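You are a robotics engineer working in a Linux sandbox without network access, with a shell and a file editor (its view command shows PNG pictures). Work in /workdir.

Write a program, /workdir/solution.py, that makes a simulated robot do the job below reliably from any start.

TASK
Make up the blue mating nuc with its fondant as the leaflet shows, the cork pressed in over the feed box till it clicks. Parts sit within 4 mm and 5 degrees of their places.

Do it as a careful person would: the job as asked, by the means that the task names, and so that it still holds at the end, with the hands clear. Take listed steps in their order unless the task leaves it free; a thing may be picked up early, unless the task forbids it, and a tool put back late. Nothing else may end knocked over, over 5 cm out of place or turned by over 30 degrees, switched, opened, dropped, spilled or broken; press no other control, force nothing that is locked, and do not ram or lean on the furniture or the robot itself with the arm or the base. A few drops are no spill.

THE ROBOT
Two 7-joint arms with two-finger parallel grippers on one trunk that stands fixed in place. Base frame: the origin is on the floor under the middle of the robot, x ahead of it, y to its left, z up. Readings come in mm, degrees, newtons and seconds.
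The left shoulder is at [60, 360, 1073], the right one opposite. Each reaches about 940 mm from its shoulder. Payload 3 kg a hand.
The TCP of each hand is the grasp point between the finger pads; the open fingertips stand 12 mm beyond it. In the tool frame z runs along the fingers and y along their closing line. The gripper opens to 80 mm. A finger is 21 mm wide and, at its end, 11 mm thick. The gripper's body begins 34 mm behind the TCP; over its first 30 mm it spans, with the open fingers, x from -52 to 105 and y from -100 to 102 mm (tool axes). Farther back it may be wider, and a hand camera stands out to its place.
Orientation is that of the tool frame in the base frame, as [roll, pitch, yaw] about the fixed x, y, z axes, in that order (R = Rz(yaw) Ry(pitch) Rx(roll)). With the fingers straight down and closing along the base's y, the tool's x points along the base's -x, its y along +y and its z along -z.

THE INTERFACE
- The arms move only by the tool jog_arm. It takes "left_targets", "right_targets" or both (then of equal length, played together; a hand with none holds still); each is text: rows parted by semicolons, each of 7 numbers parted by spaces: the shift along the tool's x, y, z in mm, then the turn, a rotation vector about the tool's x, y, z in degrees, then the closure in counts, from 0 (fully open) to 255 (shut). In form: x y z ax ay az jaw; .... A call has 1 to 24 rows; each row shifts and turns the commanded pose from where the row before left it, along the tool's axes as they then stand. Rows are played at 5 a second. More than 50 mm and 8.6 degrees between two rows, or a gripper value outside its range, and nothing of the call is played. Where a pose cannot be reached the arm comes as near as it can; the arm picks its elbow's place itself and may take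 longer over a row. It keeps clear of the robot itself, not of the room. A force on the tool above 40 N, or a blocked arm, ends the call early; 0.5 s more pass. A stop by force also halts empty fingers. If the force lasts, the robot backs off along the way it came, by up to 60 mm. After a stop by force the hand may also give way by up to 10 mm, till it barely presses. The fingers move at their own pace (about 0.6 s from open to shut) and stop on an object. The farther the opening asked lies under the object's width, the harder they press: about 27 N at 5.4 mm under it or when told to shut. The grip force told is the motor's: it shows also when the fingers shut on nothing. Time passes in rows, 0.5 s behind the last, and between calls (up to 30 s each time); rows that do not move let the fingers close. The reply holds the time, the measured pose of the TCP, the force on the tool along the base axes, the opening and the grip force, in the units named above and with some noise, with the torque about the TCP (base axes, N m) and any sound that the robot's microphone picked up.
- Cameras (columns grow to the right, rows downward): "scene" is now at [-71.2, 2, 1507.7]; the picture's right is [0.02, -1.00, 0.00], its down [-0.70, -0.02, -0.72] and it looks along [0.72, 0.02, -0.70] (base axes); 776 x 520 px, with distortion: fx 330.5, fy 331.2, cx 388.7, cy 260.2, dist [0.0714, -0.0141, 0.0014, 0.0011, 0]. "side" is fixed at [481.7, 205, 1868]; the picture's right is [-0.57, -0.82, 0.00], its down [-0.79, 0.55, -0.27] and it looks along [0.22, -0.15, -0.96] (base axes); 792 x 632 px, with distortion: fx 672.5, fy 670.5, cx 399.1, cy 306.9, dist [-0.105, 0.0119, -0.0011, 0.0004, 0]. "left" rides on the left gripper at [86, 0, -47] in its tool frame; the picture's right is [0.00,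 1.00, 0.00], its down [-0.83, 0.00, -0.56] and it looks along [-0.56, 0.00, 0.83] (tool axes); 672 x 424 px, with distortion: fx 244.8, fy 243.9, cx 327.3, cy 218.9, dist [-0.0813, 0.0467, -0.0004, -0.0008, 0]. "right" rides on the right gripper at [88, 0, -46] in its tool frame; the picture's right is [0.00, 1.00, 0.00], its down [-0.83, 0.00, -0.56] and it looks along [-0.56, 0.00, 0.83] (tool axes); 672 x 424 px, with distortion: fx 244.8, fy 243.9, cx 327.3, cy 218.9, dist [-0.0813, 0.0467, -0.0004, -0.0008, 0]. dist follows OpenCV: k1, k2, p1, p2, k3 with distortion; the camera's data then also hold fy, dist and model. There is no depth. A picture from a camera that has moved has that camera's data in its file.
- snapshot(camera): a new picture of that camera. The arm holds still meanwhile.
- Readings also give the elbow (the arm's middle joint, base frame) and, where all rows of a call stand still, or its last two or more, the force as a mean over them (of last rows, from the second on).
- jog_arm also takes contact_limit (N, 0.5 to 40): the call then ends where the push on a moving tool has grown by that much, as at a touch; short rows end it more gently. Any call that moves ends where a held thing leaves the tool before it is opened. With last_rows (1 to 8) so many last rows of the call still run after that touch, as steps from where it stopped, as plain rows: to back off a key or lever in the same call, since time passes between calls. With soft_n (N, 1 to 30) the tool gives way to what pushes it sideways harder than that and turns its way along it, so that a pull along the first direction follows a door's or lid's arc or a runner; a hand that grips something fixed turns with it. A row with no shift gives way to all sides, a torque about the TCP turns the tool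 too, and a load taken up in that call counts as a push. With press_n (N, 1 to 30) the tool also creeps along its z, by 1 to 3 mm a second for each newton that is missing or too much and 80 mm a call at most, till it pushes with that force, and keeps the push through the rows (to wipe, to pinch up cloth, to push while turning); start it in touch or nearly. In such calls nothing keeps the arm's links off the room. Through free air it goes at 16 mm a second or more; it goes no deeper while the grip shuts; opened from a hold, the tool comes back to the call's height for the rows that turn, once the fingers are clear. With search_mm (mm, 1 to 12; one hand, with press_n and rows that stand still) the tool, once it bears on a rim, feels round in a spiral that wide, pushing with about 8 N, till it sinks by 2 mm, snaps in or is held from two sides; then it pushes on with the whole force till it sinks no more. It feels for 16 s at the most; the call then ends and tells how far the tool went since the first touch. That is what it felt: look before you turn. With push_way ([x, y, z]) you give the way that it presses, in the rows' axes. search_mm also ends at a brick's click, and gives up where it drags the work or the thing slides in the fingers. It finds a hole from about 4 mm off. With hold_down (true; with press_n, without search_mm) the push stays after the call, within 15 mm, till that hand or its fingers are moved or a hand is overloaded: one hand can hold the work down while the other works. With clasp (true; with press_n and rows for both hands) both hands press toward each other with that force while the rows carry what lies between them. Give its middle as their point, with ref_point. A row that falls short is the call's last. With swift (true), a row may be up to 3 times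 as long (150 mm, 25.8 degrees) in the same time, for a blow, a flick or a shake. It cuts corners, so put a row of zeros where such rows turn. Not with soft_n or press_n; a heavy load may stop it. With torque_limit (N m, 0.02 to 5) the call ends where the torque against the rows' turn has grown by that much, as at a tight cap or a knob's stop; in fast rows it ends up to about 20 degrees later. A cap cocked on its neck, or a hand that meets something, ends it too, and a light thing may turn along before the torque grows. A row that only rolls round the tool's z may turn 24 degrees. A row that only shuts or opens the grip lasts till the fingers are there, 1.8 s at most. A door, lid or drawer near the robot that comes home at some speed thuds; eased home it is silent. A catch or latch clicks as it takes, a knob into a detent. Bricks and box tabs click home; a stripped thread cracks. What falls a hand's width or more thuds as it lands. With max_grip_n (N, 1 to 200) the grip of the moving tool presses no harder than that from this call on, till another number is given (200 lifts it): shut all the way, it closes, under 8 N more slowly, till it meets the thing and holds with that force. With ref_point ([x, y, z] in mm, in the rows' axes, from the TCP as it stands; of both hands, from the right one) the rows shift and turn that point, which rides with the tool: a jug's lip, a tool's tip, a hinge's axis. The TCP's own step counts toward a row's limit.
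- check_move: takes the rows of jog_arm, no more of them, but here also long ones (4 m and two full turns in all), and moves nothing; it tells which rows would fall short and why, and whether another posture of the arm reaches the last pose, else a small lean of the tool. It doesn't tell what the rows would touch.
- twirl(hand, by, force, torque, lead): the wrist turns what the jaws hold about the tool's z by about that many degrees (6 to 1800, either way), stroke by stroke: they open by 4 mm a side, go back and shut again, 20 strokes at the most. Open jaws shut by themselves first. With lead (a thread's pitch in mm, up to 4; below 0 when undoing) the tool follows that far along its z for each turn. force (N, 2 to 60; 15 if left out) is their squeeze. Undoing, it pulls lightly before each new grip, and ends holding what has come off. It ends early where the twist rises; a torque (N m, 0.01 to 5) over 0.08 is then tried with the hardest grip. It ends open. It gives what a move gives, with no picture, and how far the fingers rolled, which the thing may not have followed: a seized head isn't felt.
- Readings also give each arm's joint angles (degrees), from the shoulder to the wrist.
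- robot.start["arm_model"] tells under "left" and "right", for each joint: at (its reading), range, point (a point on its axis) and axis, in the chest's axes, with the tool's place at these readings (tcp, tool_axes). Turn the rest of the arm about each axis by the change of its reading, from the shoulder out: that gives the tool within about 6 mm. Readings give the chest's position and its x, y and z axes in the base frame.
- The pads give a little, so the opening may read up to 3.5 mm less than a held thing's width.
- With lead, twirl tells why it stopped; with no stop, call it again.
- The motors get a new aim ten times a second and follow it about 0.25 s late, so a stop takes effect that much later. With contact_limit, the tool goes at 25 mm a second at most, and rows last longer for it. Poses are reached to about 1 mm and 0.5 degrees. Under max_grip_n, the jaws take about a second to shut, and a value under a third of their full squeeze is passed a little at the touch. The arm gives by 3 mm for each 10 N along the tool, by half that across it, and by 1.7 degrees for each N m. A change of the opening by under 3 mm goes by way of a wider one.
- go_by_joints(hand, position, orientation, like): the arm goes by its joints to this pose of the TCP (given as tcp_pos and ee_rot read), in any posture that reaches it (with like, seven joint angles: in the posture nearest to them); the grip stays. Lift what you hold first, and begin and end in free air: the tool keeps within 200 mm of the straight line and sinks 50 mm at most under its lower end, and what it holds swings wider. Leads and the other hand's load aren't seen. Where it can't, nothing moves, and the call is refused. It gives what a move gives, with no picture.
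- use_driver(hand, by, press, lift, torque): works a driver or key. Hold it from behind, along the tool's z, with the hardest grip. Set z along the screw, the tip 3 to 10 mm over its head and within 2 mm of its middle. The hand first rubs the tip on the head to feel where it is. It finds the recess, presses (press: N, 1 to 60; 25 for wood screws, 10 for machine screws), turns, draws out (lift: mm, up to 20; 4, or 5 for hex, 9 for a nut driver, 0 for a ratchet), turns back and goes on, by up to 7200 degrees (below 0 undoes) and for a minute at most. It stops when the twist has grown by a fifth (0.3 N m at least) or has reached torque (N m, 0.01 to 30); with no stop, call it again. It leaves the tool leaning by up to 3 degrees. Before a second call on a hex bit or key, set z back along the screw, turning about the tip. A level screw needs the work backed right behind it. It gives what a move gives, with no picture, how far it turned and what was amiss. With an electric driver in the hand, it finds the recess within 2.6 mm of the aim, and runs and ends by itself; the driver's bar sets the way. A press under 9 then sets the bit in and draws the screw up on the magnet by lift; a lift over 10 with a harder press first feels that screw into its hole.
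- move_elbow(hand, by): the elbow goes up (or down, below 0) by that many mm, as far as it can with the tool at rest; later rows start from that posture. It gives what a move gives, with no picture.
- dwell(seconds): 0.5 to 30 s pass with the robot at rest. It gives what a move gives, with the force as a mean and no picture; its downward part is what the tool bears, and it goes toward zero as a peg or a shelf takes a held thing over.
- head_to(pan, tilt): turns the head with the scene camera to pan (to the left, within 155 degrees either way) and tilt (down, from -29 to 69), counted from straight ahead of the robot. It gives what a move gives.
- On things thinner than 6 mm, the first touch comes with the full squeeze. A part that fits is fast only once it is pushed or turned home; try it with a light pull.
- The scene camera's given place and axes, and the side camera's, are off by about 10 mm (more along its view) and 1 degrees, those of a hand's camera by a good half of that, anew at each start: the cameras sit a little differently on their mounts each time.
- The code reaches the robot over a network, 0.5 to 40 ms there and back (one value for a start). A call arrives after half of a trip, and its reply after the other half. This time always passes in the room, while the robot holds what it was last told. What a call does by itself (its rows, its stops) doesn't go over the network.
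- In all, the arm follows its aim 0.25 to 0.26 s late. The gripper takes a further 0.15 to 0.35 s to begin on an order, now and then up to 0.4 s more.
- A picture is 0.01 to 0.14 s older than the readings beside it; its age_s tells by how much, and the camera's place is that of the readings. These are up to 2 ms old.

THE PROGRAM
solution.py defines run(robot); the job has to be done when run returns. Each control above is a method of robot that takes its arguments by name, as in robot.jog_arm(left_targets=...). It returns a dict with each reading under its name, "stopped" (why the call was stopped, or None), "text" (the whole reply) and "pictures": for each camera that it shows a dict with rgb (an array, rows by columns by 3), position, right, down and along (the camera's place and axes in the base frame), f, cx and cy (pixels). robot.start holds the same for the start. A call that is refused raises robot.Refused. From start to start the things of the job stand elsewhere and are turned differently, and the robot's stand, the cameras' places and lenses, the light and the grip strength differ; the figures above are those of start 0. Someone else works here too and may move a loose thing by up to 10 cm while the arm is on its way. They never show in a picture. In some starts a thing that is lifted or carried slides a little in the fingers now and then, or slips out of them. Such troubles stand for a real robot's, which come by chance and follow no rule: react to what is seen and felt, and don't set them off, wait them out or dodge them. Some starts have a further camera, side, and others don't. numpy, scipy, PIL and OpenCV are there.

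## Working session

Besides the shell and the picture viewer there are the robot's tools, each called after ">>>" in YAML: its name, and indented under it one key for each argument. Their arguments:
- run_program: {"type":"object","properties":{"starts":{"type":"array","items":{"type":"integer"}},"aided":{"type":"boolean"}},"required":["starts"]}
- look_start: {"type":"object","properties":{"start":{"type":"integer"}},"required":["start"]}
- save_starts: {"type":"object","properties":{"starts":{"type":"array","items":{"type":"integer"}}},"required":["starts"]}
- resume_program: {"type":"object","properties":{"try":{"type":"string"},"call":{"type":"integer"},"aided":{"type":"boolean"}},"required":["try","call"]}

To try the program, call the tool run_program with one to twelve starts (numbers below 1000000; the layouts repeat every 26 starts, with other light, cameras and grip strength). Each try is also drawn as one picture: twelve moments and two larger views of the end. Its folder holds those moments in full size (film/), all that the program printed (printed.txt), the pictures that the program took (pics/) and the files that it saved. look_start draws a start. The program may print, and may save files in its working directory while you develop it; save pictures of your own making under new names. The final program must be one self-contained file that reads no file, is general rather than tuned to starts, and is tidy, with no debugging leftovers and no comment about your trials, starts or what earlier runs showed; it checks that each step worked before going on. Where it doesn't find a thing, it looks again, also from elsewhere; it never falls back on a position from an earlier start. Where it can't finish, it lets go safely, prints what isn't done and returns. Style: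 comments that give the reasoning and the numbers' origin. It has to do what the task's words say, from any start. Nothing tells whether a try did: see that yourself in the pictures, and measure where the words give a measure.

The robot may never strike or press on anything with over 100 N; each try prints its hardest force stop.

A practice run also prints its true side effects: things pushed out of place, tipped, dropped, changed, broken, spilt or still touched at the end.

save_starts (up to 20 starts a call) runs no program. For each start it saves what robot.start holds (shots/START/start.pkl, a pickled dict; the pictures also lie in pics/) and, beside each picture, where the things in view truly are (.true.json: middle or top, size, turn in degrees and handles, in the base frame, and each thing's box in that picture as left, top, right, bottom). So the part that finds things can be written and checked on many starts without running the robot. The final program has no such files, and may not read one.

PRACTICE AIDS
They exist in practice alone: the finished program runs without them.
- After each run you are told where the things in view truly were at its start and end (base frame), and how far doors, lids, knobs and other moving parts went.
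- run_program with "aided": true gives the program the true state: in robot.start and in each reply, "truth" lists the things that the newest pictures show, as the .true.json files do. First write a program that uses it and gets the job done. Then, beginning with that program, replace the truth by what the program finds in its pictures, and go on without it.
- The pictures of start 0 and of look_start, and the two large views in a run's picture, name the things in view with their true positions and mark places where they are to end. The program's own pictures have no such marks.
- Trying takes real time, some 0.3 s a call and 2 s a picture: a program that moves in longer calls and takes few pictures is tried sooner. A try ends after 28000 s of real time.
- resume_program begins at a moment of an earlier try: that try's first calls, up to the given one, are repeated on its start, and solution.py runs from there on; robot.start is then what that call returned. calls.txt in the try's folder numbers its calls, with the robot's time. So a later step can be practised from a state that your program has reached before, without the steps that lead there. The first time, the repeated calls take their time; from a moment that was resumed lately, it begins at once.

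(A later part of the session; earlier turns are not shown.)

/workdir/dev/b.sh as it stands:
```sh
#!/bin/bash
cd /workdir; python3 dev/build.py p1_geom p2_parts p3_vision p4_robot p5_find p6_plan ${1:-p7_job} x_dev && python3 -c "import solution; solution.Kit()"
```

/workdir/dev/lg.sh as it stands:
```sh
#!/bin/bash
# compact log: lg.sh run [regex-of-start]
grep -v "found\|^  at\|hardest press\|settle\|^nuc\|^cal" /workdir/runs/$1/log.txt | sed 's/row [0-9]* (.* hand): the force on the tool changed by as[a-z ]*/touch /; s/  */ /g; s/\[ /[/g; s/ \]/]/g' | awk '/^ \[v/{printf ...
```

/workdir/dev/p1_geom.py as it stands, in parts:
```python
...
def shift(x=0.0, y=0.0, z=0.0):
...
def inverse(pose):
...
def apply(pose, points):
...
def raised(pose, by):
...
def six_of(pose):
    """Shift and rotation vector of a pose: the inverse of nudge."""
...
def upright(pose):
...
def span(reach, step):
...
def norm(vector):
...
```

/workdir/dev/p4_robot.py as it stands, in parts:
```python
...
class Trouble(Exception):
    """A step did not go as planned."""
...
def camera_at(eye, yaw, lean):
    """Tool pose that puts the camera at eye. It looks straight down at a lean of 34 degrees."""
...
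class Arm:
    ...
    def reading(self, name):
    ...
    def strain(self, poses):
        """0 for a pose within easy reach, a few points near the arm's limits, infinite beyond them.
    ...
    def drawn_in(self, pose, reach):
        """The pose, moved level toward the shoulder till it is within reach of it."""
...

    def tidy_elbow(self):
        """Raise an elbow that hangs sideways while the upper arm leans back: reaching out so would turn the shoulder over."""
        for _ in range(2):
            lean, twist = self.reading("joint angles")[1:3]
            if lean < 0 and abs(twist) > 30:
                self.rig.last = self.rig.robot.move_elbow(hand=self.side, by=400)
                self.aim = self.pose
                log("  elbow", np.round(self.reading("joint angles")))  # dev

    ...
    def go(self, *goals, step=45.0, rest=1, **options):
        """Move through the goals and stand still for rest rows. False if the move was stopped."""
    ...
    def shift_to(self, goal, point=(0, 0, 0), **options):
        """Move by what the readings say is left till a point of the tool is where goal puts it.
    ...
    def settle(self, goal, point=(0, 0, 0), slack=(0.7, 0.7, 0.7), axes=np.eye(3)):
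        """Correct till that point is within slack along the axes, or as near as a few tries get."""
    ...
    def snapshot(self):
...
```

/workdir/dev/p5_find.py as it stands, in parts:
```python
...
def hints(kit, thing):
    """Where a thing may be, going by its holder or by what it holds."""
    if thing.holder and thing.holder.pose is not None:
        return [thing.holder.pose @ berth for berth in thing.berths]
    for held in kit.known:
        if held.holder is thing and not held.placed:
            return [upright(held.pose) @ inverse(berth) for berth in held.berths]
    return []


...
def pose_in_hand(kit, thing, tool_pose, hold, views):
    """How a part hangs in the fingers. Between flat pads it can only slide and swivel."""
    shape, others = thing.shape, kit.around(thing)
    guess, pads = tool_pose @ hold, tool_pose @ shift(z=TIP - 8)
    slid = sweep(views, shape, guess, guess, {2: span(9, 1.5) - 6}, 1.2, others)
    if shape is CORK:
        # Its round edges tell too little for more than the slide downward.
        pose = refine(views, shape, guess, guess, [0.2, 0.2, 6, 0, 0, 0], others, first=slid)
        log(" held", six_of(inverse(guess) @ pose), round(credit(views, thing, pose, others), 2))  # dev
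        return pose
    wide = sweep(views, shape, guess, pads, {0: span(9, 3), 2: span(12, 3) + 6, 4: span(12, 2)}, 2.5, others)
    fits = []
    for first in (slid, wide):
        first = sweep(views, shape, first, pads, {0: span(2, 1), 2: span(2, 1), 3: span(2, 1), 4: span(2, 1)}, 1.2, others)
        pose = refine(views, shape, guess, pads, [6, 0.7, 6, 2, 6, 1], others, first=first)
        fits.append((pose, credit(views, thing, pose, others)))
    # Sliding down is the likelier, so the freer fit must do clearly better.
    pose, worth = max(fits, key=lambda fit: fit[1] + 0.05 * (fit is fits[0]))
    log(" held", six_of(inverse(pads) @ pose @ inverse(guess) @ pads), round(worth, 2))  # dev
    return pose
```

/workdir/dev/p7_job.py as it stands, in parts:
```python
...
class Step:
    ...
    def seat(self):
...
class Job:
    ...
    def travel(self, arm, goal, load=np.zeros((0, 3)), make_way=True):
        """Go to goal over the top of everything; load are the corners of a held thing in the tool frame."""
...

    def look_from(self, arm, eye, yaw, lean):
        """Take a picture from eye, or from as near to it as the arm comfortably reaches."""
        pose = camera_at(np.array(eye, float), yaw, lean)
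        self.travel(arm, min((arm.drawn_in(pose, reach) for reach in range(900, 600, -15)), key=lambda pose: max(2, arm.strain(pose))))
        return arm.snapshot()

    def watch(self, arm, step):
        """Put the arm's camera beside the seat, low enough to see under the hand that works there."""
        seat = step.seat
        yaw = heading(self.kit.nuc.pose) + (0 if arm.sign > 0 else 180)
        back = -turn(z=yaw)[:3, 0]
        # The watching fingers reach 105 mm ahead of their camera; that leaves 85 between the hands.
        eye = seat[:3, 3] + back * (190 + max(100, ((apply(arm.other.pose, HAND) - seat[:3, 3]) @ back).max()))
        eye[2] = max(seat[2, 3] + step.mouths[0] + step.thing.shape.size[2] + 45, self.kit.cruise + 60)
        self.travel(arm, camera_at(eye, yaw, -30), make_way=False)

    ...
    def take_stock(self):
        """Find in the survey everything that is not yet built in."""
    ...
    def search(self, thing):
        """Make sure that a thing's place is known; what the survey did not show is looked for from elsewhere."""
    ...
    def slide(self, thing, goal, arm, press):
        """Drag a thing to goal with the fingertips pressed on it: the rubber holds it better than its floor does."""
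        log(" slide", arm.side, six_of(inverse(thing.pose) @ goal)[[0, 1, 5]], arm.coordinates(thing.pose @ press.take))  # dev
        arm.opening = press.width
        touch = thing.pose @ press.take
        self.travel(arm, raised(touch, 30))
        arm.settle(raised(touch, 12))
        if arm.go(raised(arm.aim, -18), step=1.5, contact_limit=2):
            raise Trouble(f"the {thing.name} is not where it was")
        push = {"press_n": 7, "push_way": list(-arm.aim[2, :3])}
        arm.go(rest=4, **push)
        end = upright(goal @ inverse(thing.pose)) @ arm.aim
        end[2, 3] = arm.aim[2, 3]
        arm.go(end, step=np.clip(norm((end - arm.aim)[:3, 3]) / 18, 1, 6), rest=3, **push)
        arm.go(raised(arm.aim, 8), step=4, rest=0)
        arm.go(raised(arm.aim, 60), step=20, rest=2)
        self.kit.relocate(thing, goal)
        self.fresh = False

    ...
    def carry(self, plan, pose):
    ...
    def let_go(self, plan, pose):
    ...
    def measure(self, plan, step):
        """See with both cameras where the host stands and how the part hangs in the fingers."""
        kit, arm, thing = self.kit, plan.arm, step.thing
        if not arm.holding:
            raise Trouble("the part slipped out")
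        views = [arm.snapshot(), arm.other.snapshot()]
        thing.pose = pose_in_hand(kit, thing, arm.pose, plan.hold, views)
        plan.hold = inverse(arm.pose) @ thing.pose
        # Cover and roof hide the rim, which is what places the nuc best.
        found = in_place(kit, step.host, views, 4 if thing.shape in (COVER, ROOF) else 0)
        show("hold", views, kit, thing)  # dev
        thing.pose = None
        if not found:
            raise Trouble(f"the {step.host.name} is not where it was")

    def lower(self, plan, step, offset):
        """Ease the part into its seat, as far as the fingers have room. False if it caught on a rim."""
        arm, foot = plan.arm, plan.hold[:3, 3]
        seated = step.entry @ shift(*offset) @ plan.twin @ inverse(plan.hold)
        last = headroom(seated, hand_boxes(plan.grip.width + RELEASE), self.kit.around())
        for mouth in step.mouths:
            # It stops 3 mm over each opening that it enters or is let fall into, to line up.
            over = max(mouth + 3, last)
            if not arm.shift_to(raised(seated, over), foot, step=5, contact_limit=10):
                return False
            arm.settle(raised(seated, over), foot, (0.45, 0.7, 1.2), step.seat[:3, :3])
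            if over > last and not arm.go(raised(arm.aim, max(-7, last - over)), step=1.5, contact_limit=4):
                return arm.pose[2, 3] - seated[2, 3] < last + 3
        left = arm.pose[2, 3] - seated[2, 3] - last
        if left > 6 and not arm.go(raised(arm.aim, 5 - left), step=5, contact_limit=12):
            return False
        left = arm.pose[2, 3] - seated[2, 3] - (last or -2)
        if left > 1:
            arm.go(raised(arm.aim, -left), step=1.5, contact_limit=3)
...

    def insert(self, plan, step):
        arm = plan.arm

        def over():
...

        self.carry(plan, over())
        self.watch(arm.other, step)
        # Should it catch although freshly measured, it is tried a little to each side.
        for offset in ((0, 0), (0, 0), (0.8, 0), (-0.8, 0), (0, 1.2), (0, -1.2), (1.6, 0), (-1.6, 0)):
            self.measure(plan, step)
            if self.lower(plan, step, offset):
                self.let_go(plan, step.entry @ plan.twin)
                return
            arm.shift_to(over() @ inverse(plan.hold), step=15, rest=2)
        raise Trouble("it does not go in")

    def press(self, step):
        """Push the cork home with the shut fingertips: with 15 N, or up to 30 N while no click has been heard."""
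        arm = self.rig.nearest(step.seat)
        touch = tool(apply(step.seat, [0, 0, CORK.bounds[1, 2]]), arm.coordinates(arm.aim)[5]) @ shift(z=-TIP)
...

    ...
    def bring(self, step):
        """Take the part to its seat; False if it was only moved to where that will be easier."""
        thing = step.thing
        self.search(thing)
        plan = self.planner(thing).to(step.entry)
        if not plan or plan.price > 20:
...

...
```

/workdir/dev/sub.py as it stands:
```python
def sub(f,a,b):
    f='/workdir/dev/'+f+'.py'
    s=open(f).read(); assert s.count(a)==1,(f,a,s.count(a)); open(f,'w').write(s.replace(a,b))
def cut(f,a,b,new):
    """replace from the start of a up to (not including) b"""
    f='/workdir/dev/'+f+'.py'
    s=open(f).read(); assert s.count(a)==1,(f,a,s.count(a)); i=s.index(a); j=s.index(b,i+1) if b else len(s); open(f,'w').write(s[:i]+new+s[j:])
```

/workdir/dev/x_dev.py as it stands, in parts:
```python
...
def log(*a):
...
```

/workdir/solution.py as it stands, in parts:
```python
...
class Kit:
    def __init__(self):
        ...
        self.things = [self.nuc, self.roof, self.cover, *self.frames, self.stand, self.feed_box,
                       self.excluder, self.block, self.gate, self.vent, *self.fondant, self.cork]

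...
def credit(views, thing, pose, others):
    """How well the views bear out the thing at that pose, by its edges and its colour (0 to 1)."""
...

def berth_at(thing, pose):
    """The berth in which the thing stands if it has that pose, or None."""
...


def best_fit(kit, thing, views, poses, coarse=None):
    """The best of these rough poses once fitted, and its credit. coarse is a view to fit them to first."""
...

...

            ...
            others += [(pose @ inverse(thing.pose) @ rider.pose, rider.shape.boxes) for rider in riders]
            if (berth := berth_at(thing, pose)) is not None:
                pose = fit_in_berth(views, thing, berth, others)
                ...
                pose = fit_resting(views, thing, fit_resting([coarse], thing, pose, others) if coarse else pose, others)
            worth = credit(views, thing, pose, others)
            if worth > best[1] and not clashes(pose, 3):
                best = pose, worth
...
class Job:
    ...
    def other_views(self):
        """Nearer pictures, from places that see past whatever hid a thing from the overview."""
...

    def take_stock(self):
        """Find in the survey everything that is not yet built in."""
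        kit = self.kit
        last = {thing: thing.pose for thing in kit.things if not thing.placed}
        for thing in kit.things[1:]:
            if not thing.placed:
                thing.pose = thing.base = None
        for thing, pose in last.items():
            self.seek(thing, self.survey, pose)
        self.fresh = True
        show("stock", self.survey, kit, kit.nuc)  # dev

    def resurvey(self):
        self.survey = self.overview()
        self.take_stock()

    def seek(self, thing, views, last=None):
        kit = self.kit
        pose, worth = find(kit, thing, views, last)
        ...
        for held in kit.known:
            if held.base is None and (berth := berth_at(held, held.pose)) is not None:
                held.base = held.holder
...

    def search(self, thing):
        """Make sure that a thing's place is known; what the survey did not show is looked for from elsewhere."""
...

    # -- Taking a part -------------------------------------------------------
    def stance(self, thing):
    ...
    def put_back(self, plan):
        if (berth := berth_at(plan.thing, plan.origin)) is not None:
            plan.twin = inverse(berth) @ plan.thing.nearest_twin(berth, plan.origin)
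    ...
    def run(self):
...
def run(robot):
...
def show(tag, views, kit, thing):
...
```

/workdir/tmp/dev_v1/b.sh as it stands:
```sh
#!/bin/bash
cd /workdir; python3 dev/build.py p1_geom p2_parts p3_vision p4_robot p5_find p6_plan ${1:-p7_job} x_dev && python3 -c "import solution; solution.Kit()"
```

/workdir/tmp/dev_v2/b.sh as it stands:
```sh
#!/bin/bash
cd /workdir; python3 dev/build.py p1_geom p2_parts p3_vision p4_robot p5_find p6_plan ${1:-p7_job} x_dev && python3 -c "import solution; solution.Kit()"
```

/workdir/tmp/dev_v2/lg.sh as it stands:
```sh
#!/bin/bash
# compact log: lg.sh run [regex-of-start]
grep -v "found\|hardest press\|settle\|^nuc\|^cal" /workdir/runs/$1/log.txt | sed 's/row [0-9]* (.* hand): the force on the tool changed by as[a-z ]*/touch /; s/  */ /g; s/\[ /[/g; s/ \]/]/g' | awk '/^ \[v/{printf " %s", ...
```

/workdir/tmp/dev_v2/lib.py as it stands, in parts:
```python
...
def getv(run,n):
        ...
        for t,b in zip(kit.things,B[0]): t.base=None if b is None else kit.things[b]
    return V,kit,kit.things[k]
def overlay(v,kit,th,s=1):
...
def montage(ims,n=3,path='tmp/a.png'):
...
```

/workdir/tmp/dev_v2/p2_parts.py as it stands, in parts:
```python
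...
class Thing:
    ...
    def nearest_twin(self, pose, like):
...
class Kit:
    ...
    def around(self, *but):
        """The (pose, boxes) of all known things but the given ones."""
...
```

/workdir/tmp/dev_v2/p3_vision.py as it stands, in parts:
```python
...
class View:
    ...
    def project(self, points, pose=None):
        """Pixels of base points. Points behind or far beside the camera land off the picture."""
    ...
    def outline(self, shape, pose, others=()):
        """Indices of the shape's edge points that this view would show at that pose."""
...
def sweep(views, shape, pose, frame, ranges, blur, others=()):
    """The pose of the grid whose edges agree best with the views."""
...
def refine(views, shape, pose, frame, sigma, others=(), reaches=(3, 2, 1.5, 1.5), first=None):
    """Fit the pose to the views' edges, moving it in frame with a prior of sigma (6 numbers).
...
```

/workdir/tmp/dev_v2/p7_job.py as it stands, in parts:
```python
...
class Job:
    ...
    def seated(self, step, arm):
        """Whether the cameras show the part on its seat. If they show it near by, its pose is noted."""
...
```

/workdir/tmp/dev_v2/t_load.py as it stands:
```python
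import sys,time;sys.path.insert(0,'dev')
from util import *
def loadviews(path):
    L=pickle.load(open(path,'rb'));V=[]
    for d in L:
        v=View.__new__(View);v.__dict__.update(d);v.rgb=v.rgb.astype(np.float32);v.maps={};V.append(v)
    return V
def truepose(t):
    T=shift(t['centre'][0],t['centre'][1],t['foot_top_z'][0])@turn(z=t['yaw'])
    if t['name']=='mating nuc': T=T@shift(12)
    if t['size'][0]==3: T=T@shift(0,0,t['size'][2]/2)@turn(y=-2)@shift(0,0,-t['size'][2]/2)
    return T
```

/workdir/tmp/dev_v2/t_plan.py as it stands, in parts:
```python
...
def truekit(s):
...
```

```bash
cd /workdir && for s in 124 126 127; do echo == $s; dev/lg.sh 020_start$s | awk '/STEP fondant/{p=1} p' | grep -v "^ see\|^ grip\|^ plan" | awk '/TROUBLE/{exit} {print}' | tail -14; done; echo == 123;  dev/lg.sh 020_start123 | awk '/STEP fondant/{p=1} p' | head -24 | grep -v "^ see\|^ grip"; echo == 118; dev/lg.sh 020_start118 | grep -B8 -A1 "slipped out"| cut -c1-140
```

```text
== 124
 fits [93 56 59 41]
 placed [3.9 -0.4 -0.3 0.1 0.3 -0.2] 0.93 [v32]
 slide right [-3.7 0.4 0.2] [636.9 -59.7 853.7 0.1 0.3 90.8]
 STOP right touch [637. -60.6 854.2] goal [637.8 -59.9 850.9] [0.6, 0.4, 0.7]
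 fits [79 56 39 38]
 placed [4.9 -1.7 -0. -0. 0.2 0.3] 0.8 [v33]
 slide right [-4.8 1.7 -0.3] [638. -58.8 853.9 -0. 0.2 91.3]
 STOP right touch [638.7 -59.3 854.1] goal [639.2 -59.4 851.8] [-0.9, -0.4, -1.2]
 fits [89 53 56 50]
 placed [3.7 0.1 -0.2 0. 0.1 -0.2] 0.89 [v34]
 slide right [-3.6 -0.1 0.2] [636.3 -60.1 853.8 0. 0.1 90.8]
 STOP right touch [636.6 -60.1 853.8] goal [637.9 -58.3 851.5] [-1.5, -1.0, 0.3]
 fits [83 66 50 41]
 placed [3.7 -1.3 -0.2 -0. 0.1 0.1] 0.83 [v35]
== 126
 fits [87 58 49 61]
 placed [2.8 -0.1 0.1 -0. 0.3 -0.4] 0.88 [v26]
 slide right [-2.6 0. 0.4] [653.1 79.9 854.1 -0. 0.3 82.8]
 STOP right touch [653.4 79.1 854.1] goal [653.7 80.6 852.1] [-0.5, -0.1, 0.0]
 fits [80 67 61 61]
 placed [3.7 -0.2 0.1 -0. -0.3 0.2] 0.81 [v27]
 slide right [-3.9 0.2 -0.2] [653.3 80.2 854.1 -0. -0.3 83.4]
 STOP right touch [654.4 79.3 854.] goal [654.7 79.7 853.] [-0.4, -0.6, 0.9]
 fits [89 55 56 44]
 placed [-1.8 0.5 0. -0. -0.4 0.2] 0.9 [v28]
 slide right [1.5 -0.5 -0.2] [652. 74.7 854. -0. -0.4 83.4]
 STOP right touch [651.3 75.1 854.] goal [652.6 76.2 852.] [-0.9, -0.6, 1.0]
 fits [91 53 44 53]
 placed [-4.2 -0.1 -0.2 -0.1 -0. -0.2] 0.92 [v29]
== 127
 fits [73 48 49 39]
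 placed [-5. 1.2 0.1 0. -0.3 0.1] 0.73 [v26]
 slide right [4.7 -1.2 -0.1] [667.2 -109.6 854.1 -0. 0.3 88.]
 STOP right touch [667.1 -109.5 854.] goal [668.2 -108.5 851.8] [-0.2, -0.2, -1.2]
 fits [72 46 46 39]
 placed [-4.5 0.7 0.3 0. -0.4 0.] 0.73 [v27]
 slide right [4.2 -0.8 -0.] [666.8 -109.9 854.3 -0. 0.4 88.]
 STOP right touch [666.8 -110.4 854.] goal [668.3 -109.9 853.6] [0.4, 0.0, -0.4]
 fits [67 55 54 40]
 placed [-4.3 0.6 0.1 -0. -0.1 0.2] 0.67 [v28]
 slide right [4.3 -0.6 -0.2] [666.6 -110.4 854.1 0. 0.1 88.1]
 STOP right touch [666.5 -110.1 854.1] goal [667.5 -111.4 851.3] [-0.2, 0.5, 0.8]
 fits [82 59 50 41]
 placed [-3.6 0.3 0.1 -0. -0.3 0.1] 0.82 [v29]
== 123
STEP fondant block t 287.8
 plan right [673.1 -381.4 823. 0. 0. -27.5] open 58 price 0.0 [v23]
 held [-0.1 0.4 -0.4 0.4 0.2 -0.8] 0.85
 STOP right touch [664.2 -28.6 846.3] goal [663.1 -28.8 833.] [-0.2, 0.4, -2.1]
 down 0.0 [-0.6 0.1 7.7] [-0.2, 0.4, -2.1] 41.7
 held [0.5 -0.2 7.2 -0.3 -0.2 0.9] 0.79
 STOP right touch [663.5 -28.5 851.9] goal [663.6 -28.4 843.4] [0.2, 0.2, -1.7]
 down 0.0 [0. -1.7 6.1] [0.2, 0.2, -1.7] 41.7
 HEARD 335.1 ['heard: thud'] thud
 STOP right row 10 (right hand): the held thing left the tool [663.8 -28.1 969.9] goal [664.4 -28.5 969.8] [0.6, 0.3, 0.0]
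TROUBLE fondant block the part slipped out t 335.1 [v27]
 plan right [660.9 -255.4 823. 0. 0. 14.6] open 58 price 0.0 [v28]
 held [0.6 0.3 6.8 0. -0.5 -0.2] 0.88
 STOP right touch [667. -28.2 932.2] goal [666.3 -29. 852.] [-0.8, 0.0, -2.3]
 held [-1. 0.2 0.1 0. 1.5 -0.5] 0.8
== 118
STEP comb frame t 522.6
 plan left [633.6 193.8 856. 0. 0. -6.5] open 36 price 3.8 [v49]
 see comb frame [0.1 -0.4 -0.2] 0.98 [v50]
 see comb frame [0.1 -0.2 0.] 0.99
 grip 19.7 23.0 [0.4, 0.0, 0.0]
 held [-0.7 0.4 0. -0.2 0.1 0.] 0.9
 see nuc [-0.2 -0.2 0.] 0.81 [v51]
 STOP left row 13 (left hand): the held thing left the tool [631.5 2.5 894.3] goal [632.6 4.6 873.2] [0.4, -0.8, -1.6]
TROUBLE comb frame the part slipped out t 551.7 [v52]
TROUBLE comb frame no hand gets at the comb frame t 559.2 [v53]
```

```bash
cd /workdir && export OMP_NUM_THREADS=1 && dev/lg.sh 020_start120 | awk '/STEP queen/{p=1} p' | tail -n +25 | head -24 | grep -v "^ see"; cat > tmp/t.py <<'EOF'
exec(open('dev/lib.py').read())
V,kit,th=getv('020_start120',9)
ims=[]
for v in V:
    im=cv2.resize(np.clip(v.rgb*130/v.camera.grey,0,255).astype(np.uint8)[:,:,::-1],None,fx=4,fy=4,interpolation=cv2.INTER_CUBIC).copy()
    for t,col in ((kit.block,(0,255,255)),(th,(0,255,0))):
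        idx=v.outline(t.shape,t.pose,kit.around(t))
        for u in v.project(apply(t.pose,t.shape.points[idx])): cv2.circle(im,tuple(np.round(((u+.5)*4-.5)*16).astype(int)),16,col,-1,cv2.LINE_AA,4)
    c=(v.project(apply(th.pose,[0,0,0]))*4).astype(int)
    im=cv2.copyMakeBorder(im,400,400,400,400,0)
    ims.append(im[c[1]+50:c[1]+700,c[0]+50:c[0]+750])
montage(ims,2)
print(six_of(kit.block.pose),six_of(th.pose))
EOF
python3 tmp/t.py
```

```text
 STOP left touch [823.7 94.2 862.9] goal [823.5 94.1 847.9] [0.5, 0.1, 0.8]
 held [0.1 -0. 0.1 -0. 0.1 0.] 0.92
 STOP left touch [821.7 91.3 863.2] goal [821.8 91.6 861.1] [0.6, 0.0, 0.5]
TROUBLE queen excluder it does not go in t 196.0
 held [0.1 0. -0.3 0.1 -0. -0.] 0.99
 STOP left touch [826.1 38.1 863.5] goal [825.6 38.2 860.6] [-0.3, -0.4, 0.9]
 held [-0.3 0. 0.2 0. -0. 0.] 0.9
 STOP left touch [825.2 36.9 863.1] goal [825.4 37.9 860.5] [-0.7, -0.4, 0.5]
 held [0.1 -0. 0.4 -0. -0. 0.] 0.88
 STOP left touch [826.6 38.4 862.9] goal [825.9 38. 847.7] [-0.6, -0.7, 1.2]
 held [0.2 0. -0.1 -0. 0. -0.] 0.91
 STOP left touch [826. 38.8 862.9] goal [826.4 37.9 860.4] [-0.4, 0.0, 0.9]
 held [-0.2 0. -0.1 0. -0. -0.] 0.93
 STOP left touch [825.2 37.4 863.] goal [825.1 37.7 859.7] [-0.1, 0.1, 0.7]
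 held [0.1 -0. 0.1 0. 0. 0.] 0.91
 STOP left touch [826.6 38.6 863.1] goal [826. 38.3 860.6] [1.0, -0.4, -0.4]
[830.93  38.3  739.9    0.     0.    93.93] [827.79  95.93 784.85   0.62  -1.14  93.67]
```

View /workdir/tmp/a.png

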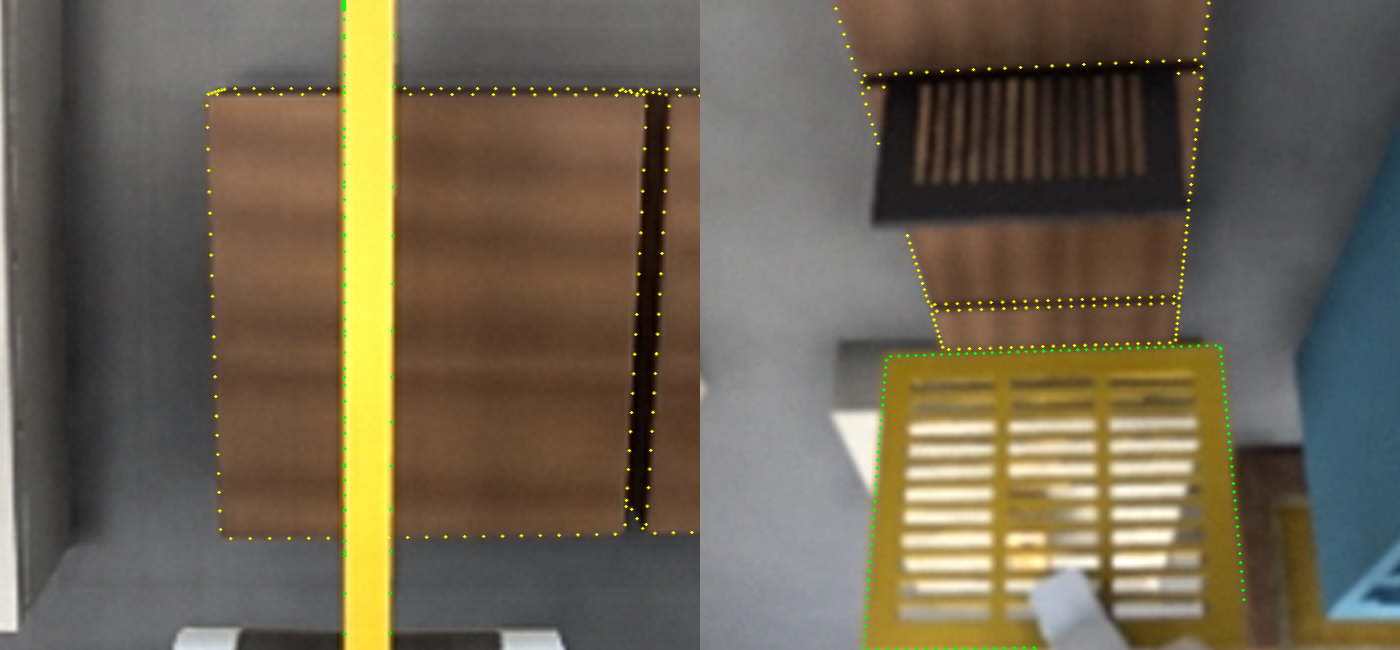

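```bash
cd /workdir && cat > dev/stats.py <<'EOF'
import sys,glob,re,collections,numpy as np
np.set_printoptions(precision=1,suppress=True,linewidth=200)
H=collections.defaultdict(list);T=collections.defaultdict(list)
for f in sorted(sum((glob.glob(f'runs/{p}*/log.txt') for p in sys.argv[1:]),[])):
    name=None;n=0;k=0
    for l in open(f):
        if l.startswith('STEP'):
            name=l[5:].split(' t ')[0]
            if name=='queen excluder': k+=1; name+=str(k)
        if l.startswith(' grip'): T[name].append(0)
        if l.startswith(' held'):
            T[name][-1]+=1
            if T[name][-1]==1: H[name].append(np.array(re.search(r'\[(.*)\]',l).group(1).split(),float))
for n in H:
    h=np.array(H[n]);print(n.ljust(16),'mean',h.mean(0),'sd',h.std(0),'tries',dict(sorted(collections.Counter(T[n]).items())))
EOF
python3 dev/stats.py 014 018 020; grep -h "^ held" runs/0{14,18,20}*/log.txt | sed 's/\[/ /;s/\]/ /' | awk '$4>3||$4<-3||$2>3||$2<-3||$6>3||$6<-3' | head -20
```

```text
entrance gate    mean [-1.6  0.1  0.5  0.1  0.1  0. ] sd [5.8 0.2 3.2 0.2 0.7 0.4] tries {1: 28, 2: 1}
queen excluder1  mean [-0.1  0.   0.2  0.1  0.1  0.2] sd [1.3 0.2 1.  0.3 0.3 0.3] tries {0: 4, 1: 23, 2: 1, 3: 2, 16: 1}
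vent screen      mean [ 0.2  0.2  0.7 -0.1 -0.   0. ] sd [1.2 0.3 1.6 0.4 0.4 0.4] tries {1: 18, 2: 2, 3: 1}
queen excluder2  mean [ 0.9  0.1  0.7  0.1 -0.1  0.1] sd [3.2 0.3 1.1 0.5 0.5 0.3] tries {1: 13, 2: 2, 3: 1, 4: 2}
feed box         mean [-0.3  0.1  0.6  0.1 -0.   0. ] sd [0.4 0.2 1.2 0.2 0.2 0.2] tries {0: 4, 1: 16, 2: 1}
fondant block    mean [ 0.2  0.1  0.3  0.1 -0.1 -0. ] sd [1.1 0.2 1.9 0.4 1.1 0.4] tries {0: 1, 1: 26, 2: 1, 8: 6}
comb frame       mean [-0.1  0.   0.6 -0.  -0.2  0.1] sd [0.4 0.2 2.  1.1 0.4 0.2] tries {0: 1, 1: 39}
inner cover      mean [ 0.2  0.1  0.4 -0.1 -0.1  0.1] sd [0.8 0.1 0.4 0.1 0.2 0.1] tries {0: 2, 1: 6}
cork             mean [-0.1 -0.   1.1  0.   0.   0. ] sd [0.1 0.1 0.7 0.  0.  0. ] tries {1: 6}
roof             mean [ 0.2  0.3  0.4  0.3 -0.   0.1] sd [0.6 0.3 0.2 0.3 0.3 0.1] tries {1: 5, 2: 1}
 held  -3.8  0.1  1.1  0.1  0.4  0.1  0.88
 held  -18.   -0.   -6.4   0.2  -0.   -0.2  0.96
 held  -7.   0.5 -2.   0.2 -0.2  0.   0.94
 held  -5.   0.3 -1.9  0.5  0.4 -0.2  0.86
 held  -12.4  -0.5  -6.   -0.4   0.3   0.9  0.97
 held  -4.3  0.2 -1.5  0.  -0.3  0.1  0.91
 held   3.   0.3  4.6 -0.1  2.8 -0.4  0.91
 held  -5.7  0.4 -0.5  0.4 -0.3 -0.2  0.92
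 held  12.1  0.4  4.1  0.1  0.3  0.3  0.95
 held   5.2  0.   0.8 -0.  -0.5  0.2  0.98
 held  13.6  0.1  7.8 -0.2  0.2  0.3  0.99
 held  -0.1 -0.   6.4  0.1  0.2 -0.1  0.83
 held  -0.6  0.2  7.2  0.8 -0.1 -0.1  0.91
 held   0.   0.4  6.2 -0.4 -0.3  0.   0.85
 held  -3.3  0.3  6.9  0.2 -0.6 -0.4  0.82
 held  -0.9 -0.2  3.8  0.1 -0.1  0.4  0.93
 held  -4.7 -0.  17.5 -0.  -0.2  0.   0.92
 held   3.8  0.1  5.4 -0.3  2.1  0.1  0.96
 held  -1.5 -0.1  5.5  0.  -0.7  0.3  0.72
 held   0.5 -0.2  7.2 -0.3 -0.2  0.9  0.79
```

```bash
cd /workdir && python3 - <<'EOF'
exec(open('/workdir/dev/sub.py').read())
sub('p7_job','''        end = upright(goal @ inverse(thing.pose)) @ arm.aim
''','''        end = upright(goal) @ inverse(upright(thing.pose)) @ arm.aim
''')
sub('p5_find','''    wide = sweep(views, shape, guess, pads''','''    tilt = 0 if shape.thin else 2  # the pads lie flat on a plate, but can rock on a narrow bar
    wide = sweep(views, shape, guess, pads''')
sub('p5_find','''        first = sweep(views, shape, first, pads, {0: span(2, 1), 2: span(2, 1), 3: span(2, 1), 4: span(2, 1)}, 1.2, others)
        pose = refine(views, shape, guess, pads, [6, 0.7, 6, 2, 6, 1], others, first=first)''','''        first = sweep(views, shape, first, pads, {0: span(2, 1), 2: span(2, 1), 3: span(tilt, 1), 4: span(2, 1)}, 1.2, others)
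        pose = refine(views, shape, guess, pads, [6, 0.7, 6, tilt, 6, 0.3 + tilt / 3], others, first=first)''')
# reach-aware camera poses
cut('p7_job','    def look_from','    def watch','''    def look_from(self, arm, eye, yaw, lean):
        self.travel(arm, arm.eased(camera_at(np.array(eye, float), yaw, lean)))
        return arm.snapshot()

''')
sub('p7_job','self.travel(arm, camera_at(eye, yaw, -30), make_way=False)','self.travel(arm, arm.eased(camera_at(eye, yaw, -30)), make_way=False)')
sub('p4_robot','''    def tidy_elbow''','''    def eased(self, pose):
        """The pose, drawn in till the arm reaches it with ease."""
        return min((self.drawn_in(pose, reach) for reach in range(900, 500, -15)), key=lambda near: max(2, self.strain(near)))

    def tidy_elbow''')
sub('p5_find','''            return [upright(held.pose) @ inverse(berth) for berth in held.berths]''','''            # While its foot is hidden in a holder that is not yet known, a leaning plate may be placed 10 mm off.
            return [upright(held.pose) @ shift(x) @ inverse(berth) for x in span(8 * held.shape.thin, 8) for berth in held.berths]''')
cut('p7_job','''        for mouth in step.mouths:''','''    def insert(self''','''        # A part that has slid in the fingers touches down early. That is taken for its floor unless a rim lies so low.
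        low_enough = seated[2, 3] + last + (3 if 0 < step.mouths[-1] < 18 else 12)
        for mouth in step.mouths:
            # It stops 3 mm over each opening that it enters or is let fall into, to line up.
            over = max(mouth + 3, last)
            if not arm.shift_to(raised(seated, over), foot, step=5, contact_limit=10):
                return arm.pose[2, 3] < low_enough
            arm.settle(raised(seated, over), foot, (0.45, 0.7, 1.2), step.seat[:3, :3])
            if over > last and not arm.go(raised(arm.aim, max(-7, last - over)), step=1.5, contact_limit=4):
                return arm.pose[2, 3] < low_enough
        left = arm.pose[2, 3] - seated[2, 3] - last
        if left < 10 or arm.go(raised(arm.aim, 8 - left), step=5, contact_limit=12):
            left = arm.pose[2, 3] - seated[2, 3] - (last or -2)
            if left > 1:
                arm.go(raised(arm.aim, -left), step=1.5, contact_limit=3)
        log("  down", round(last, 1), apply(inverse(step.entry), (arm.pose @ plan.hold)[:3, 3]), arm.reading("ft_force"), arm.width)  # dev
        return arm.pose[2, 3] < low_enough

''')
sub('p7_job','''            if self.lower(plan, step, offset):
                self.let_go''','''            if self.lower(plan, step, offset) or not arm.holding:
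                self.let_go''')
sub('p7_job','''        if not arm.holding:
            raise Trouble("the part slipped out")
        views = [arm.snapshot(), arm.other.snapshot()]
        thing.pose = pose_in_hand''','''        views = [arm.snapshot(), arm.other.snapshot()]
        thing.pose = pose_in_hand''')
cut('p7_job','''        for offset in ((0, 0), (0, 0)''','''    def press(self''','''        for offset in ((0, 0), (0, 0), (0.8, 0), (-0.8, 0), (0, 1.2), (0, -1.2), (1.6, 0), (-1.6, 0)):
            if arm.holding:
                self.measure(plan, step)
            # What slips out from here on falls toward its seat, and is looked for there like a part let go.
            if not arm.holding or self.lower(plan, step, offset) or not arm.holding:
                self.let_go(plan, step.entry @ plan.twin)
                return
            arm.shift_to(over() @ inverse(plan.hold), step=15, rest=2)
        raise Trouble("it does not go in")

''')
sub('p7_job','''        thing = step.thing
        if not (thing.placed or self.bring(step)):''','''        thing = step.thing
        self.search(step.host)
        if not (thing.placed or self.bring(step)):''')
EOF
dev/b.sh && echo ok; cat tmp/t_stock.py; cat dev/t_plan.py
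```

```text
ok
exec(open('dev/lib.py').read())
exec(open('dev/t_plan.py').read().split('class Rb')[0].split('\n',2)[2])
for r in sys.argv[1:]:
    V,kit,th=getv(r,1); T=truekit(int(r.split('start')[1])%26); out=[]
    for t in kit.things[1:]: t.pose=t.base=None
    for t in (kit.excluder,kit.block,kit.excluder,kit.gate,kit.vent):
        p,w=find(kit,t,V,None); t.pose=p; tr=T.things[kit.things.index(t)].pose
        out.append('%s %s %.2f'%(t.name[:3],six_of(inverse(tr@shift(*t.shape.middle))@t.nearest_twin(p,tr)@shift(*t.shape.middle))[[0,1,5]].round().astype(int),w))
    print(r[-3:],' '.join(out[1:]))
exec(open('dev/t_load.py').read())
for f in ['p1_geom','p2_parts','p3_vision','p4_robot','p5_find','p6_plan']: exec(open(f'dev/{f}.py').read())
def truekit(s):
    kit=Kit();T=truth(s);used=[]
    for th in kit.things:
        for i,t in enumerate(T):
            if (t['name']=='mating nuc' if th is kit.nuc else th.name in t['name']) and i not in used: th.pose=truepose(t);used.append(i);break
    kit.block.pose=upright(kit.excluder.pose)@shift(0,0,-6)
    if kit.stand.pose is None: kit.stand.pose=shift(*np.mean([f.pose[:3,3] for f in kit.frames],0))@turn(z=heading(kit.frames[0].pose))@shift(z=-24)
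    return kit
class Rb: pass
if __name__=='__main__':
  for s in map(int,sys.argv[1:]):
    rb=Rb();rb.start=pickle.load(open(f'shots/{s}/start.pkl','rb'));g=Rig(rb);kit=truekit(s);N=kit.nuc.pose;out=[];t0=time.time()
    seq=[(kit.gate,N@shift(GATE_X,0,8)),(kit.excluder,kit.block.pose@shift(-55,0,6)),(kit.vent,N@shift(VENT_X,0,50)),(kit.excluder,N@shift(EXCLUDER_X,0,12)),(kit.feed_box,N@shift(FEED_X,0,12))]
    seq+=[(f,N@shift(FEED_X,y,16)) for f,y in zip(kit.fondant,(0,-23.5))]+[(f,N@shift(x,0,25)) for f,x in zip(kit.frames,FRAME_XS)]
    seq+=[(kit.cover,N@shift(z=120)),(kit.cork,N@shift(70,0,120)),(kit.roof,N@shift(z=111))]
    for th,seat in seq:
        if os.environ.get('LAST') and th not in (kit.cover,kit.roof): th.pose=seat; continue
        p=Planner(g.arms,kit,th,upright(th.pose)).to(seat)
        if p:
            c=p.arm.coordinates(upright(th.pose)@p.grip.take)
            out.append('%s %s%d,%d/%.0f'%(th.name.split()[0][:4],p.arm.side[0].upper(),round(c[4]),round(c[3]),p.price)+(str(apply(p.grip.take,[0,0,TIP]).round().astype(int)) if th in (kit.cover,kit.roof) else ''))
        else: out.append(th.name.upper()+'!!!')
        th.pose=seat if th is not kit.fondant[0] else seat@shift(y=23.5)
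        if os.environ.get('FIRST') and th is kit.fondant[1]: break
    print(s,'%.0fs'%(time.time()-t0),' '.join(out))
```

```bash
cd /workdir && export OMP_NUM_THREADS=1 && python3 - <<'EOF'
exec(open('/workdir/dev/sub.py').read())
sub('p7_job','''        self.carry(plan, over())
        self.watch(arm.other, step)
''','''        try:
            self.carry(plan, over())
            self.watch(arm.other, step)
        except Trouble:
            if arm.holding or norm((arm.pose @ plan.hold - step.entry)[:2, 3]) > 15:
                raise
''')
sub('p7_job','''            # What slips out from here on falls toward its seat, and is looked for there like a part let go.
''','''            # What slips out over its seat falls toward it, and is looked for there like a part let go.
''')
EOF
dev/b.sh; cat > tmp/t_stock.py <<'EOF'
exec(open('dev/lib.py').read())
exec(open('dev/t_plan.py').read().split('class Rb')[0].split('\n',2)[2])
exec(open('dev/p7_job.py').read()); show=log
for r in sys.argv[1:]:
    r=r.split('/')[-1]
    try: V,kit,th=getv(r,1)
    except IndexError: continue
    T=truekit(int(r.split('start')[1])%26); out=[]; t0=time.time()
    for t in kit.things[1:]: t.pose=t.base=None
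    job=Job.__new__(Job); job.kit=kit; job.survey=V; job.take_stock()
    for t in kit.things:
        if t.pose is None: out.append(t.name+' NONE'); continue
        d=min((six_of(inverse(u.pose@shift(*t.shape.middle))@t.nearest_twin(t.pose,u.pose)@shift(*t.shape.middle)) for u in T.things if u.name==t.name),key=lambda d:norm(d[:2]))
        if norm(d[:2])>4.5 or (abs(d[5])>4 and t is not kit.cork) or (t.holder and t.base is not t.holder): out.append('%s %s'%(t.name,d[[0,1,5]].round().astype(int)))
    print(r[-3:],'%.0fs'%(time.time()-t0),'; '.join(out))
EOF
(python3 tmp/t_stock.py runs/014* runs/018_start11[3-5] > tmp/o1 &  python3 tmp/t_stock.py runs/018_start11[67] runs/020* > tmp/o2; wait); cat tmp/o1 tmp/o2
```

```text
100 25s 
101 23s 
102 18s 
103 18s 
104 24s 
105 22s 
106 23s 
107 24s 
108 27s comb frame [  0 -10  -1]; comb frame [  0 -12  -1]; comb frame [-1 -7 -1]; comb frame [  0 -11  -1]; frame stand [ -1 -10  -1]
109 24s 
110 28s 
111 25s 
113 27s comb frame [-1  1 -1]; comb frame [-1  1 -1]; comb frame [-1  1 -1]; comb frame [ 0  1 -1]; frame stand NONE; cork [-380  165  -13]
114 23s 
115 25s 
116 25s 
117 24s 
118 22s 
119 25s 
120 25s 
121 24s 
122 25s fondant block NONE
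123 22s 
124 20s 
125 32s 
126 22s 
127 28s comb frame NONE
128 18s 
129 38s comb frame [-1  1  0]; comb frame [-2  1  0]; comb frame [-1  2  0]; comb frame [-2  1  0]; frame stand NONE; queen excluder [ 5  0 -1]; slotted block [-393  -83  -25]; entrance gate [5 1 0]; vent screen [-3  0  0]
```

```bash
cd /workdir && export OMP_NUM_THREADS=1 && cat > tmp/t.py <<'EOF'
exec(open('dev/lib.py').read())
ims=[]
for r in ('020_start129','018_start113','020_start127'):
    V,kit,th=getv(r,1)
    for v in V: ims.append(overlay(v,kit,kit.block))
    print(r,[v.camera.grey for v in V])
montage(ims,2)
EOF
python3 tmp/t.py; grep -h "found frame stand\|found slotted" runs/0{14,18,20}*/log.txt | awk '{print $2, $NF}' | sort | uniq -c | awk '{printf "%s:%s(%s) ",substr($2,1,2),$3,$1}'
```

```text
020_start129 [array([64.79, 65.18, 67.54], dtype=float32), array([60.14, 61.93, 65.51], dtype=float32)]
018_start113 [array([81.12, 82.21, 89.62], dtype=float32), array([68.49, 66.44, 70.62], dtype=float32)]
020_start127 [array([76.94, 73.88, 73.3 ], dtype=float32), array([73.4 , 72.98, 72.98], dtype=float32)]
fr:0.23(1) fr:0.34(1) fr:0.35(1) fr:0.37(1) fr:0.41(1) fr:0.43(1) fr:0.44(3) fr:0.45(2) fr:0.46(3) fr:0.47(1) fr:0.5(3) fr:0.52(3) fr:0.54(1) fr:0.55(2) fr:0.56(3) fr:0.57(2) fr:0.59(3) fr:0.62(3) fr:0.63(2) fr:0.65(2) fr:0.66(3) fr:0.67(4) fr:0.68(2) fr:0.69(5) fr:0.7(4) fr:0.71(7) fr:0.72(6) fr:0.73(6) fr:0.74(2) fr:0.75(6) fr:0.76(2) fr:0.77(2) fr:0.78(4) fr:0.79(5) fr:0.8(2) fr:0.81(7) fr:0.82(8) fr:0.83(7) fr:0.84(2) fr:0.85(7) fr:0.86(1) fr:0.87(4) fr:0.88(2) fr:0.89(1) sl:0.32(1) sl:0.34(1) sl:0.54(2) sl:0.55(1) sl:0.56(1) sl:0.6(2) sl:0.61(1) sl:0.62(2) sl:0.63(3) sl:0.64(5) sl:0.65(1) sl:0.66(2) sl:0.67(1) sl:0.68(3) sl:0.69(3) sl:0.7(8) sl:0.72(1) sl:0.73(1) sl:0.74(1) sl:0.75(1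) sl:0.76(3) sl:0.77(1) sl:0.78(7) sl:0.8(1) sl:0.81(1) sl:0.82(5) sl:0.83(6) sl:0.84(4) sl:0.85(3) sl:0.86(3) sl:0.87(5) sl:0.88(7) sl:0.89(7) sl:0.9(4) sl:0.91(6) sl:0.92(4) sl:0.93(9) sl:0.94(4) sl:0.95(12) sl:0.96(4) sl:0.97(1) 
```

View /workdir/tmp/a.png

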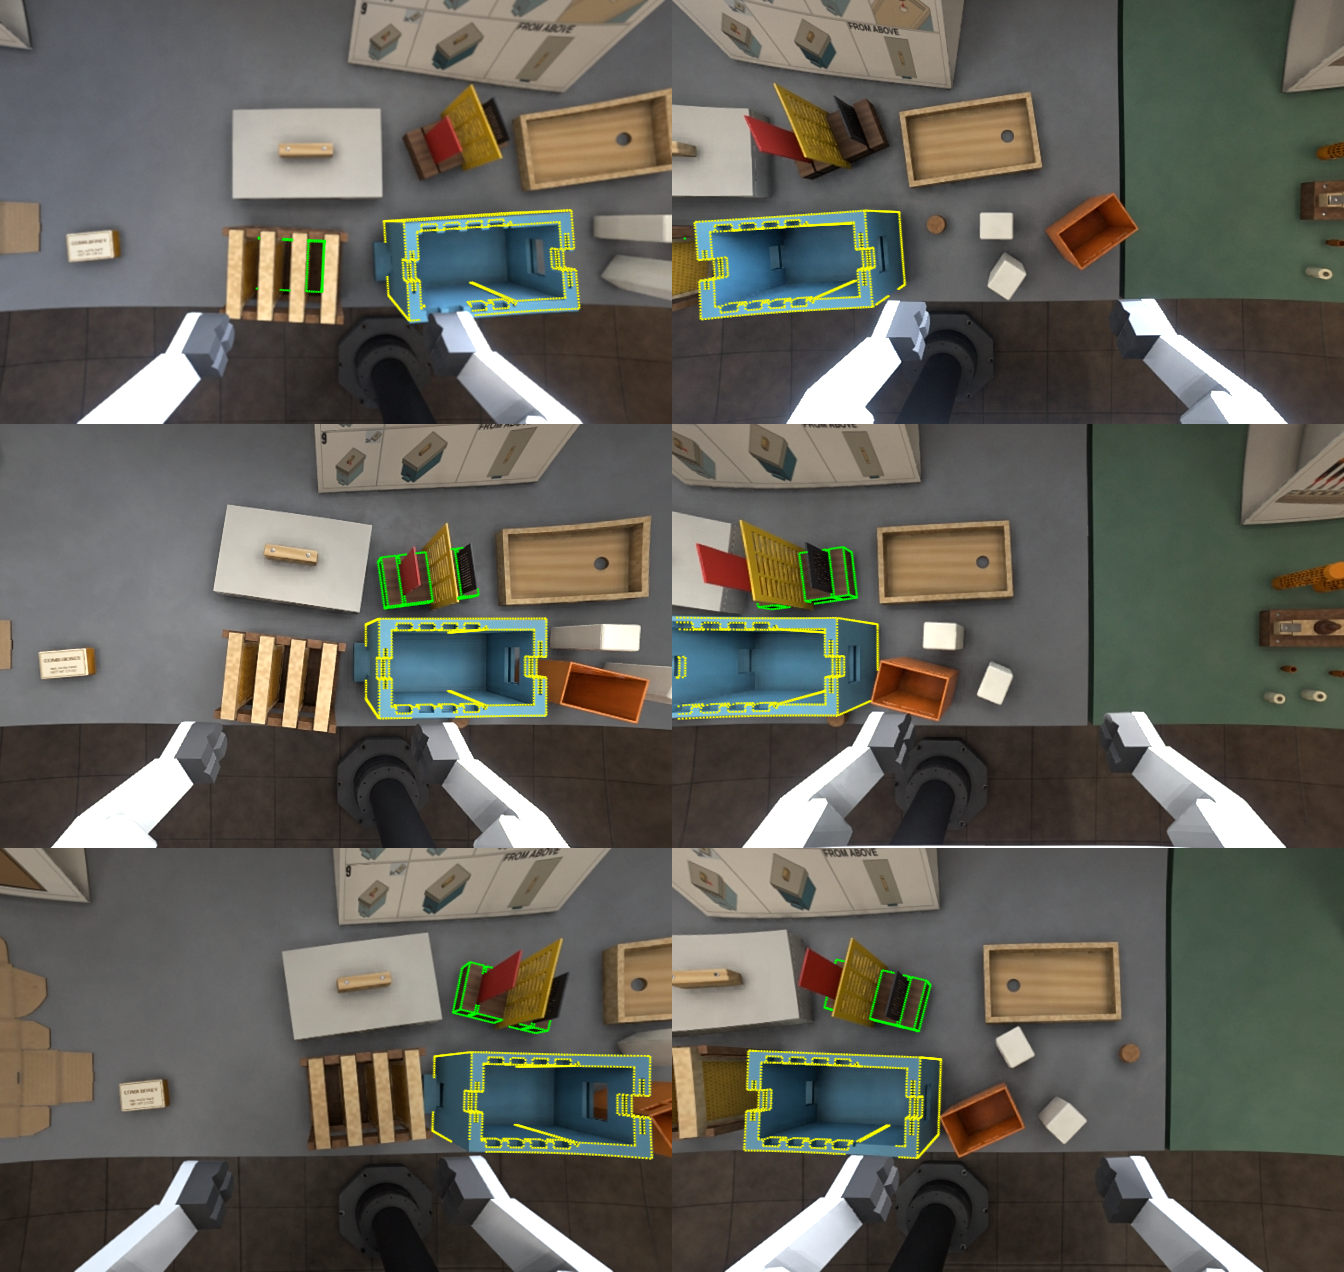

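```bash
cd /workdir && export OMP_NUM_THREADS=1 && python3 - <<'EOF'
exec(open('/workdir/dev/sub.py').read())
cut('p5_find','def berth_at','def best_fit','''def berth_at(thing, pose, holder_pose):
    """The berth in which the thing stands if it and its holder have these poses, or None."""
    if holder_pose is not None:
        for berth in holder_pose @ np.array(thing.berths):
            if np.all(np.abs(apply(inverse(berth), pose[:3, 3])) < [20, 25, 5]) and abs(berth[:3, 0] @ pose[:3, 0]) > 0.95:
                return berth
    return None


def berth_of(thing, pose):
    return berth_at(thing, pose, thing.holder.pose) if thing.holder else None


''')
sub('p5_find','(berth := berth_at(thing, pose))','(berth := berth_of(thing, pose))')
sub('p5_find','''            worth = credit(views, thing, pose, others)
            if worth > best[1]''','''            # The dark holders are hard to see, but each part that stands in one of their berths speaks for them.
            tenants = sum(berth_at(held, held.pose, pose) is not None for held in kit.known if held.holder is thing)
            worth = credit(views, thing, pose, others) + 0.15 * tenants
            if worth > best[1]''')
sub('p7_job','berth_at(held, held.pose)','berth_of(held, held.pose)')
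sub('p7_job','berth_at(plan.thing, plan.origin)','berth_of(plan.thing, plan.origin)')
sub('p2_parts','self.excluder, self.block, self.gate, self.vent','self.excluder, self.gate, self.block, self.vent')
cut('p7_job','    def take_stock','    def resurvey','''    def take_stock(self):
        """Find in the survey everything that is not yet built in."""
        kit = self.kit
        last = {thing: thing.pose for thing in kit.things if not thing.placed}
        for thing in kit.things[1:]:
            if not thing.placed:
                thing.pose = thing.base = None
        for thing, pose in last.items():
            if not self.seek(thing, self.survey, pose) and not thing.grips and pose is not None:
                thing.pose = pose  # hidden as it may be, it is still in the way
        self.fresh = True
        show("stock", self.survey, kit, kit.nuc)  # dev

''')
cut('p7_job','    def search(self','    # -- Taking a part','''    def search(self, *things):
        """Look from elsewhere for those of the things that the survey did not show."""
        views = self.other_views()
        while missing := [thing for thing in things if thing.pose is None]:
            if (view := next(views, None)) is None:
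                raise Trouble(f"the {missing[0].name} is not to be seen")
            for thing in missing:
                self.seek(thing, [view])

''')
sub('p7_job','''        self.take_stock()
        for step in''','''        self.take_stock()
        with contextlib.suppress(Trouble):  # what stays hidden may show once other parts are out of the way
            self.search(*self.kit.things)
        for step in''')
EOF
sed -i 's/^    V,kit,th=getv/    V,kit,th=getv/' dev/lib.py; python3 - <<'EOF'
s=open('/workdir/dev/lib.py').read()
s=s.replace("    kit=Kit()\n","    kit=Kit()\n    if int(run[:3])<=20: kit.things[10],kit.things[11]=kit.things[11],kit.things[10]\n",1).replace("    return V,kit,kit.things[k]","    th=kit.things[k]\n    if int(run[:3])<=20: kit.things[10],kit.things[11]=kit.things[11],kit.things[10]\n    return V,kit,th")
open('/workdir/dev/lib.py','w').write(s)
EOF
dev/b.sh; python3 -c "
import solution;print([t.name for t in solution.Kit().things][9:12])"; (python3 tmp/t_stock.py runs/014* runs/018_start11[3-5] > tmp/o1 &  python3 tmp/t_stock.py runs/018_start11[67] runs/020* > tmp/o2; wait); cat tmp/o1 tmp/o2 | grep -v "s $"
cat > tmp/t.py <<'EOF'
exec(open('dev/lib.py').read())
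ims=[]
V,kit,th=getv('014_start108',1); ims.append(overlay(V[0],kit,kit.stand))
V,kit,th=getv('020_start122',1); ims.append(overlay(V[1],kit,kit.fondant[0]))
montage(ims,2)
EOF
python3 tmp/t.py
```

```text
['queen excluder', 'entrance gate', 'slotted block']
108 26s comb frame [  0 -10  -1]; comb frame [  0 -12  -1]; comb frame [-1 -7 -1]; comb frame [  0 -11  -1]; frame stand [ -1 -10  -1]
122 27s fondant block NONE
127 30s comb frame NONE
```

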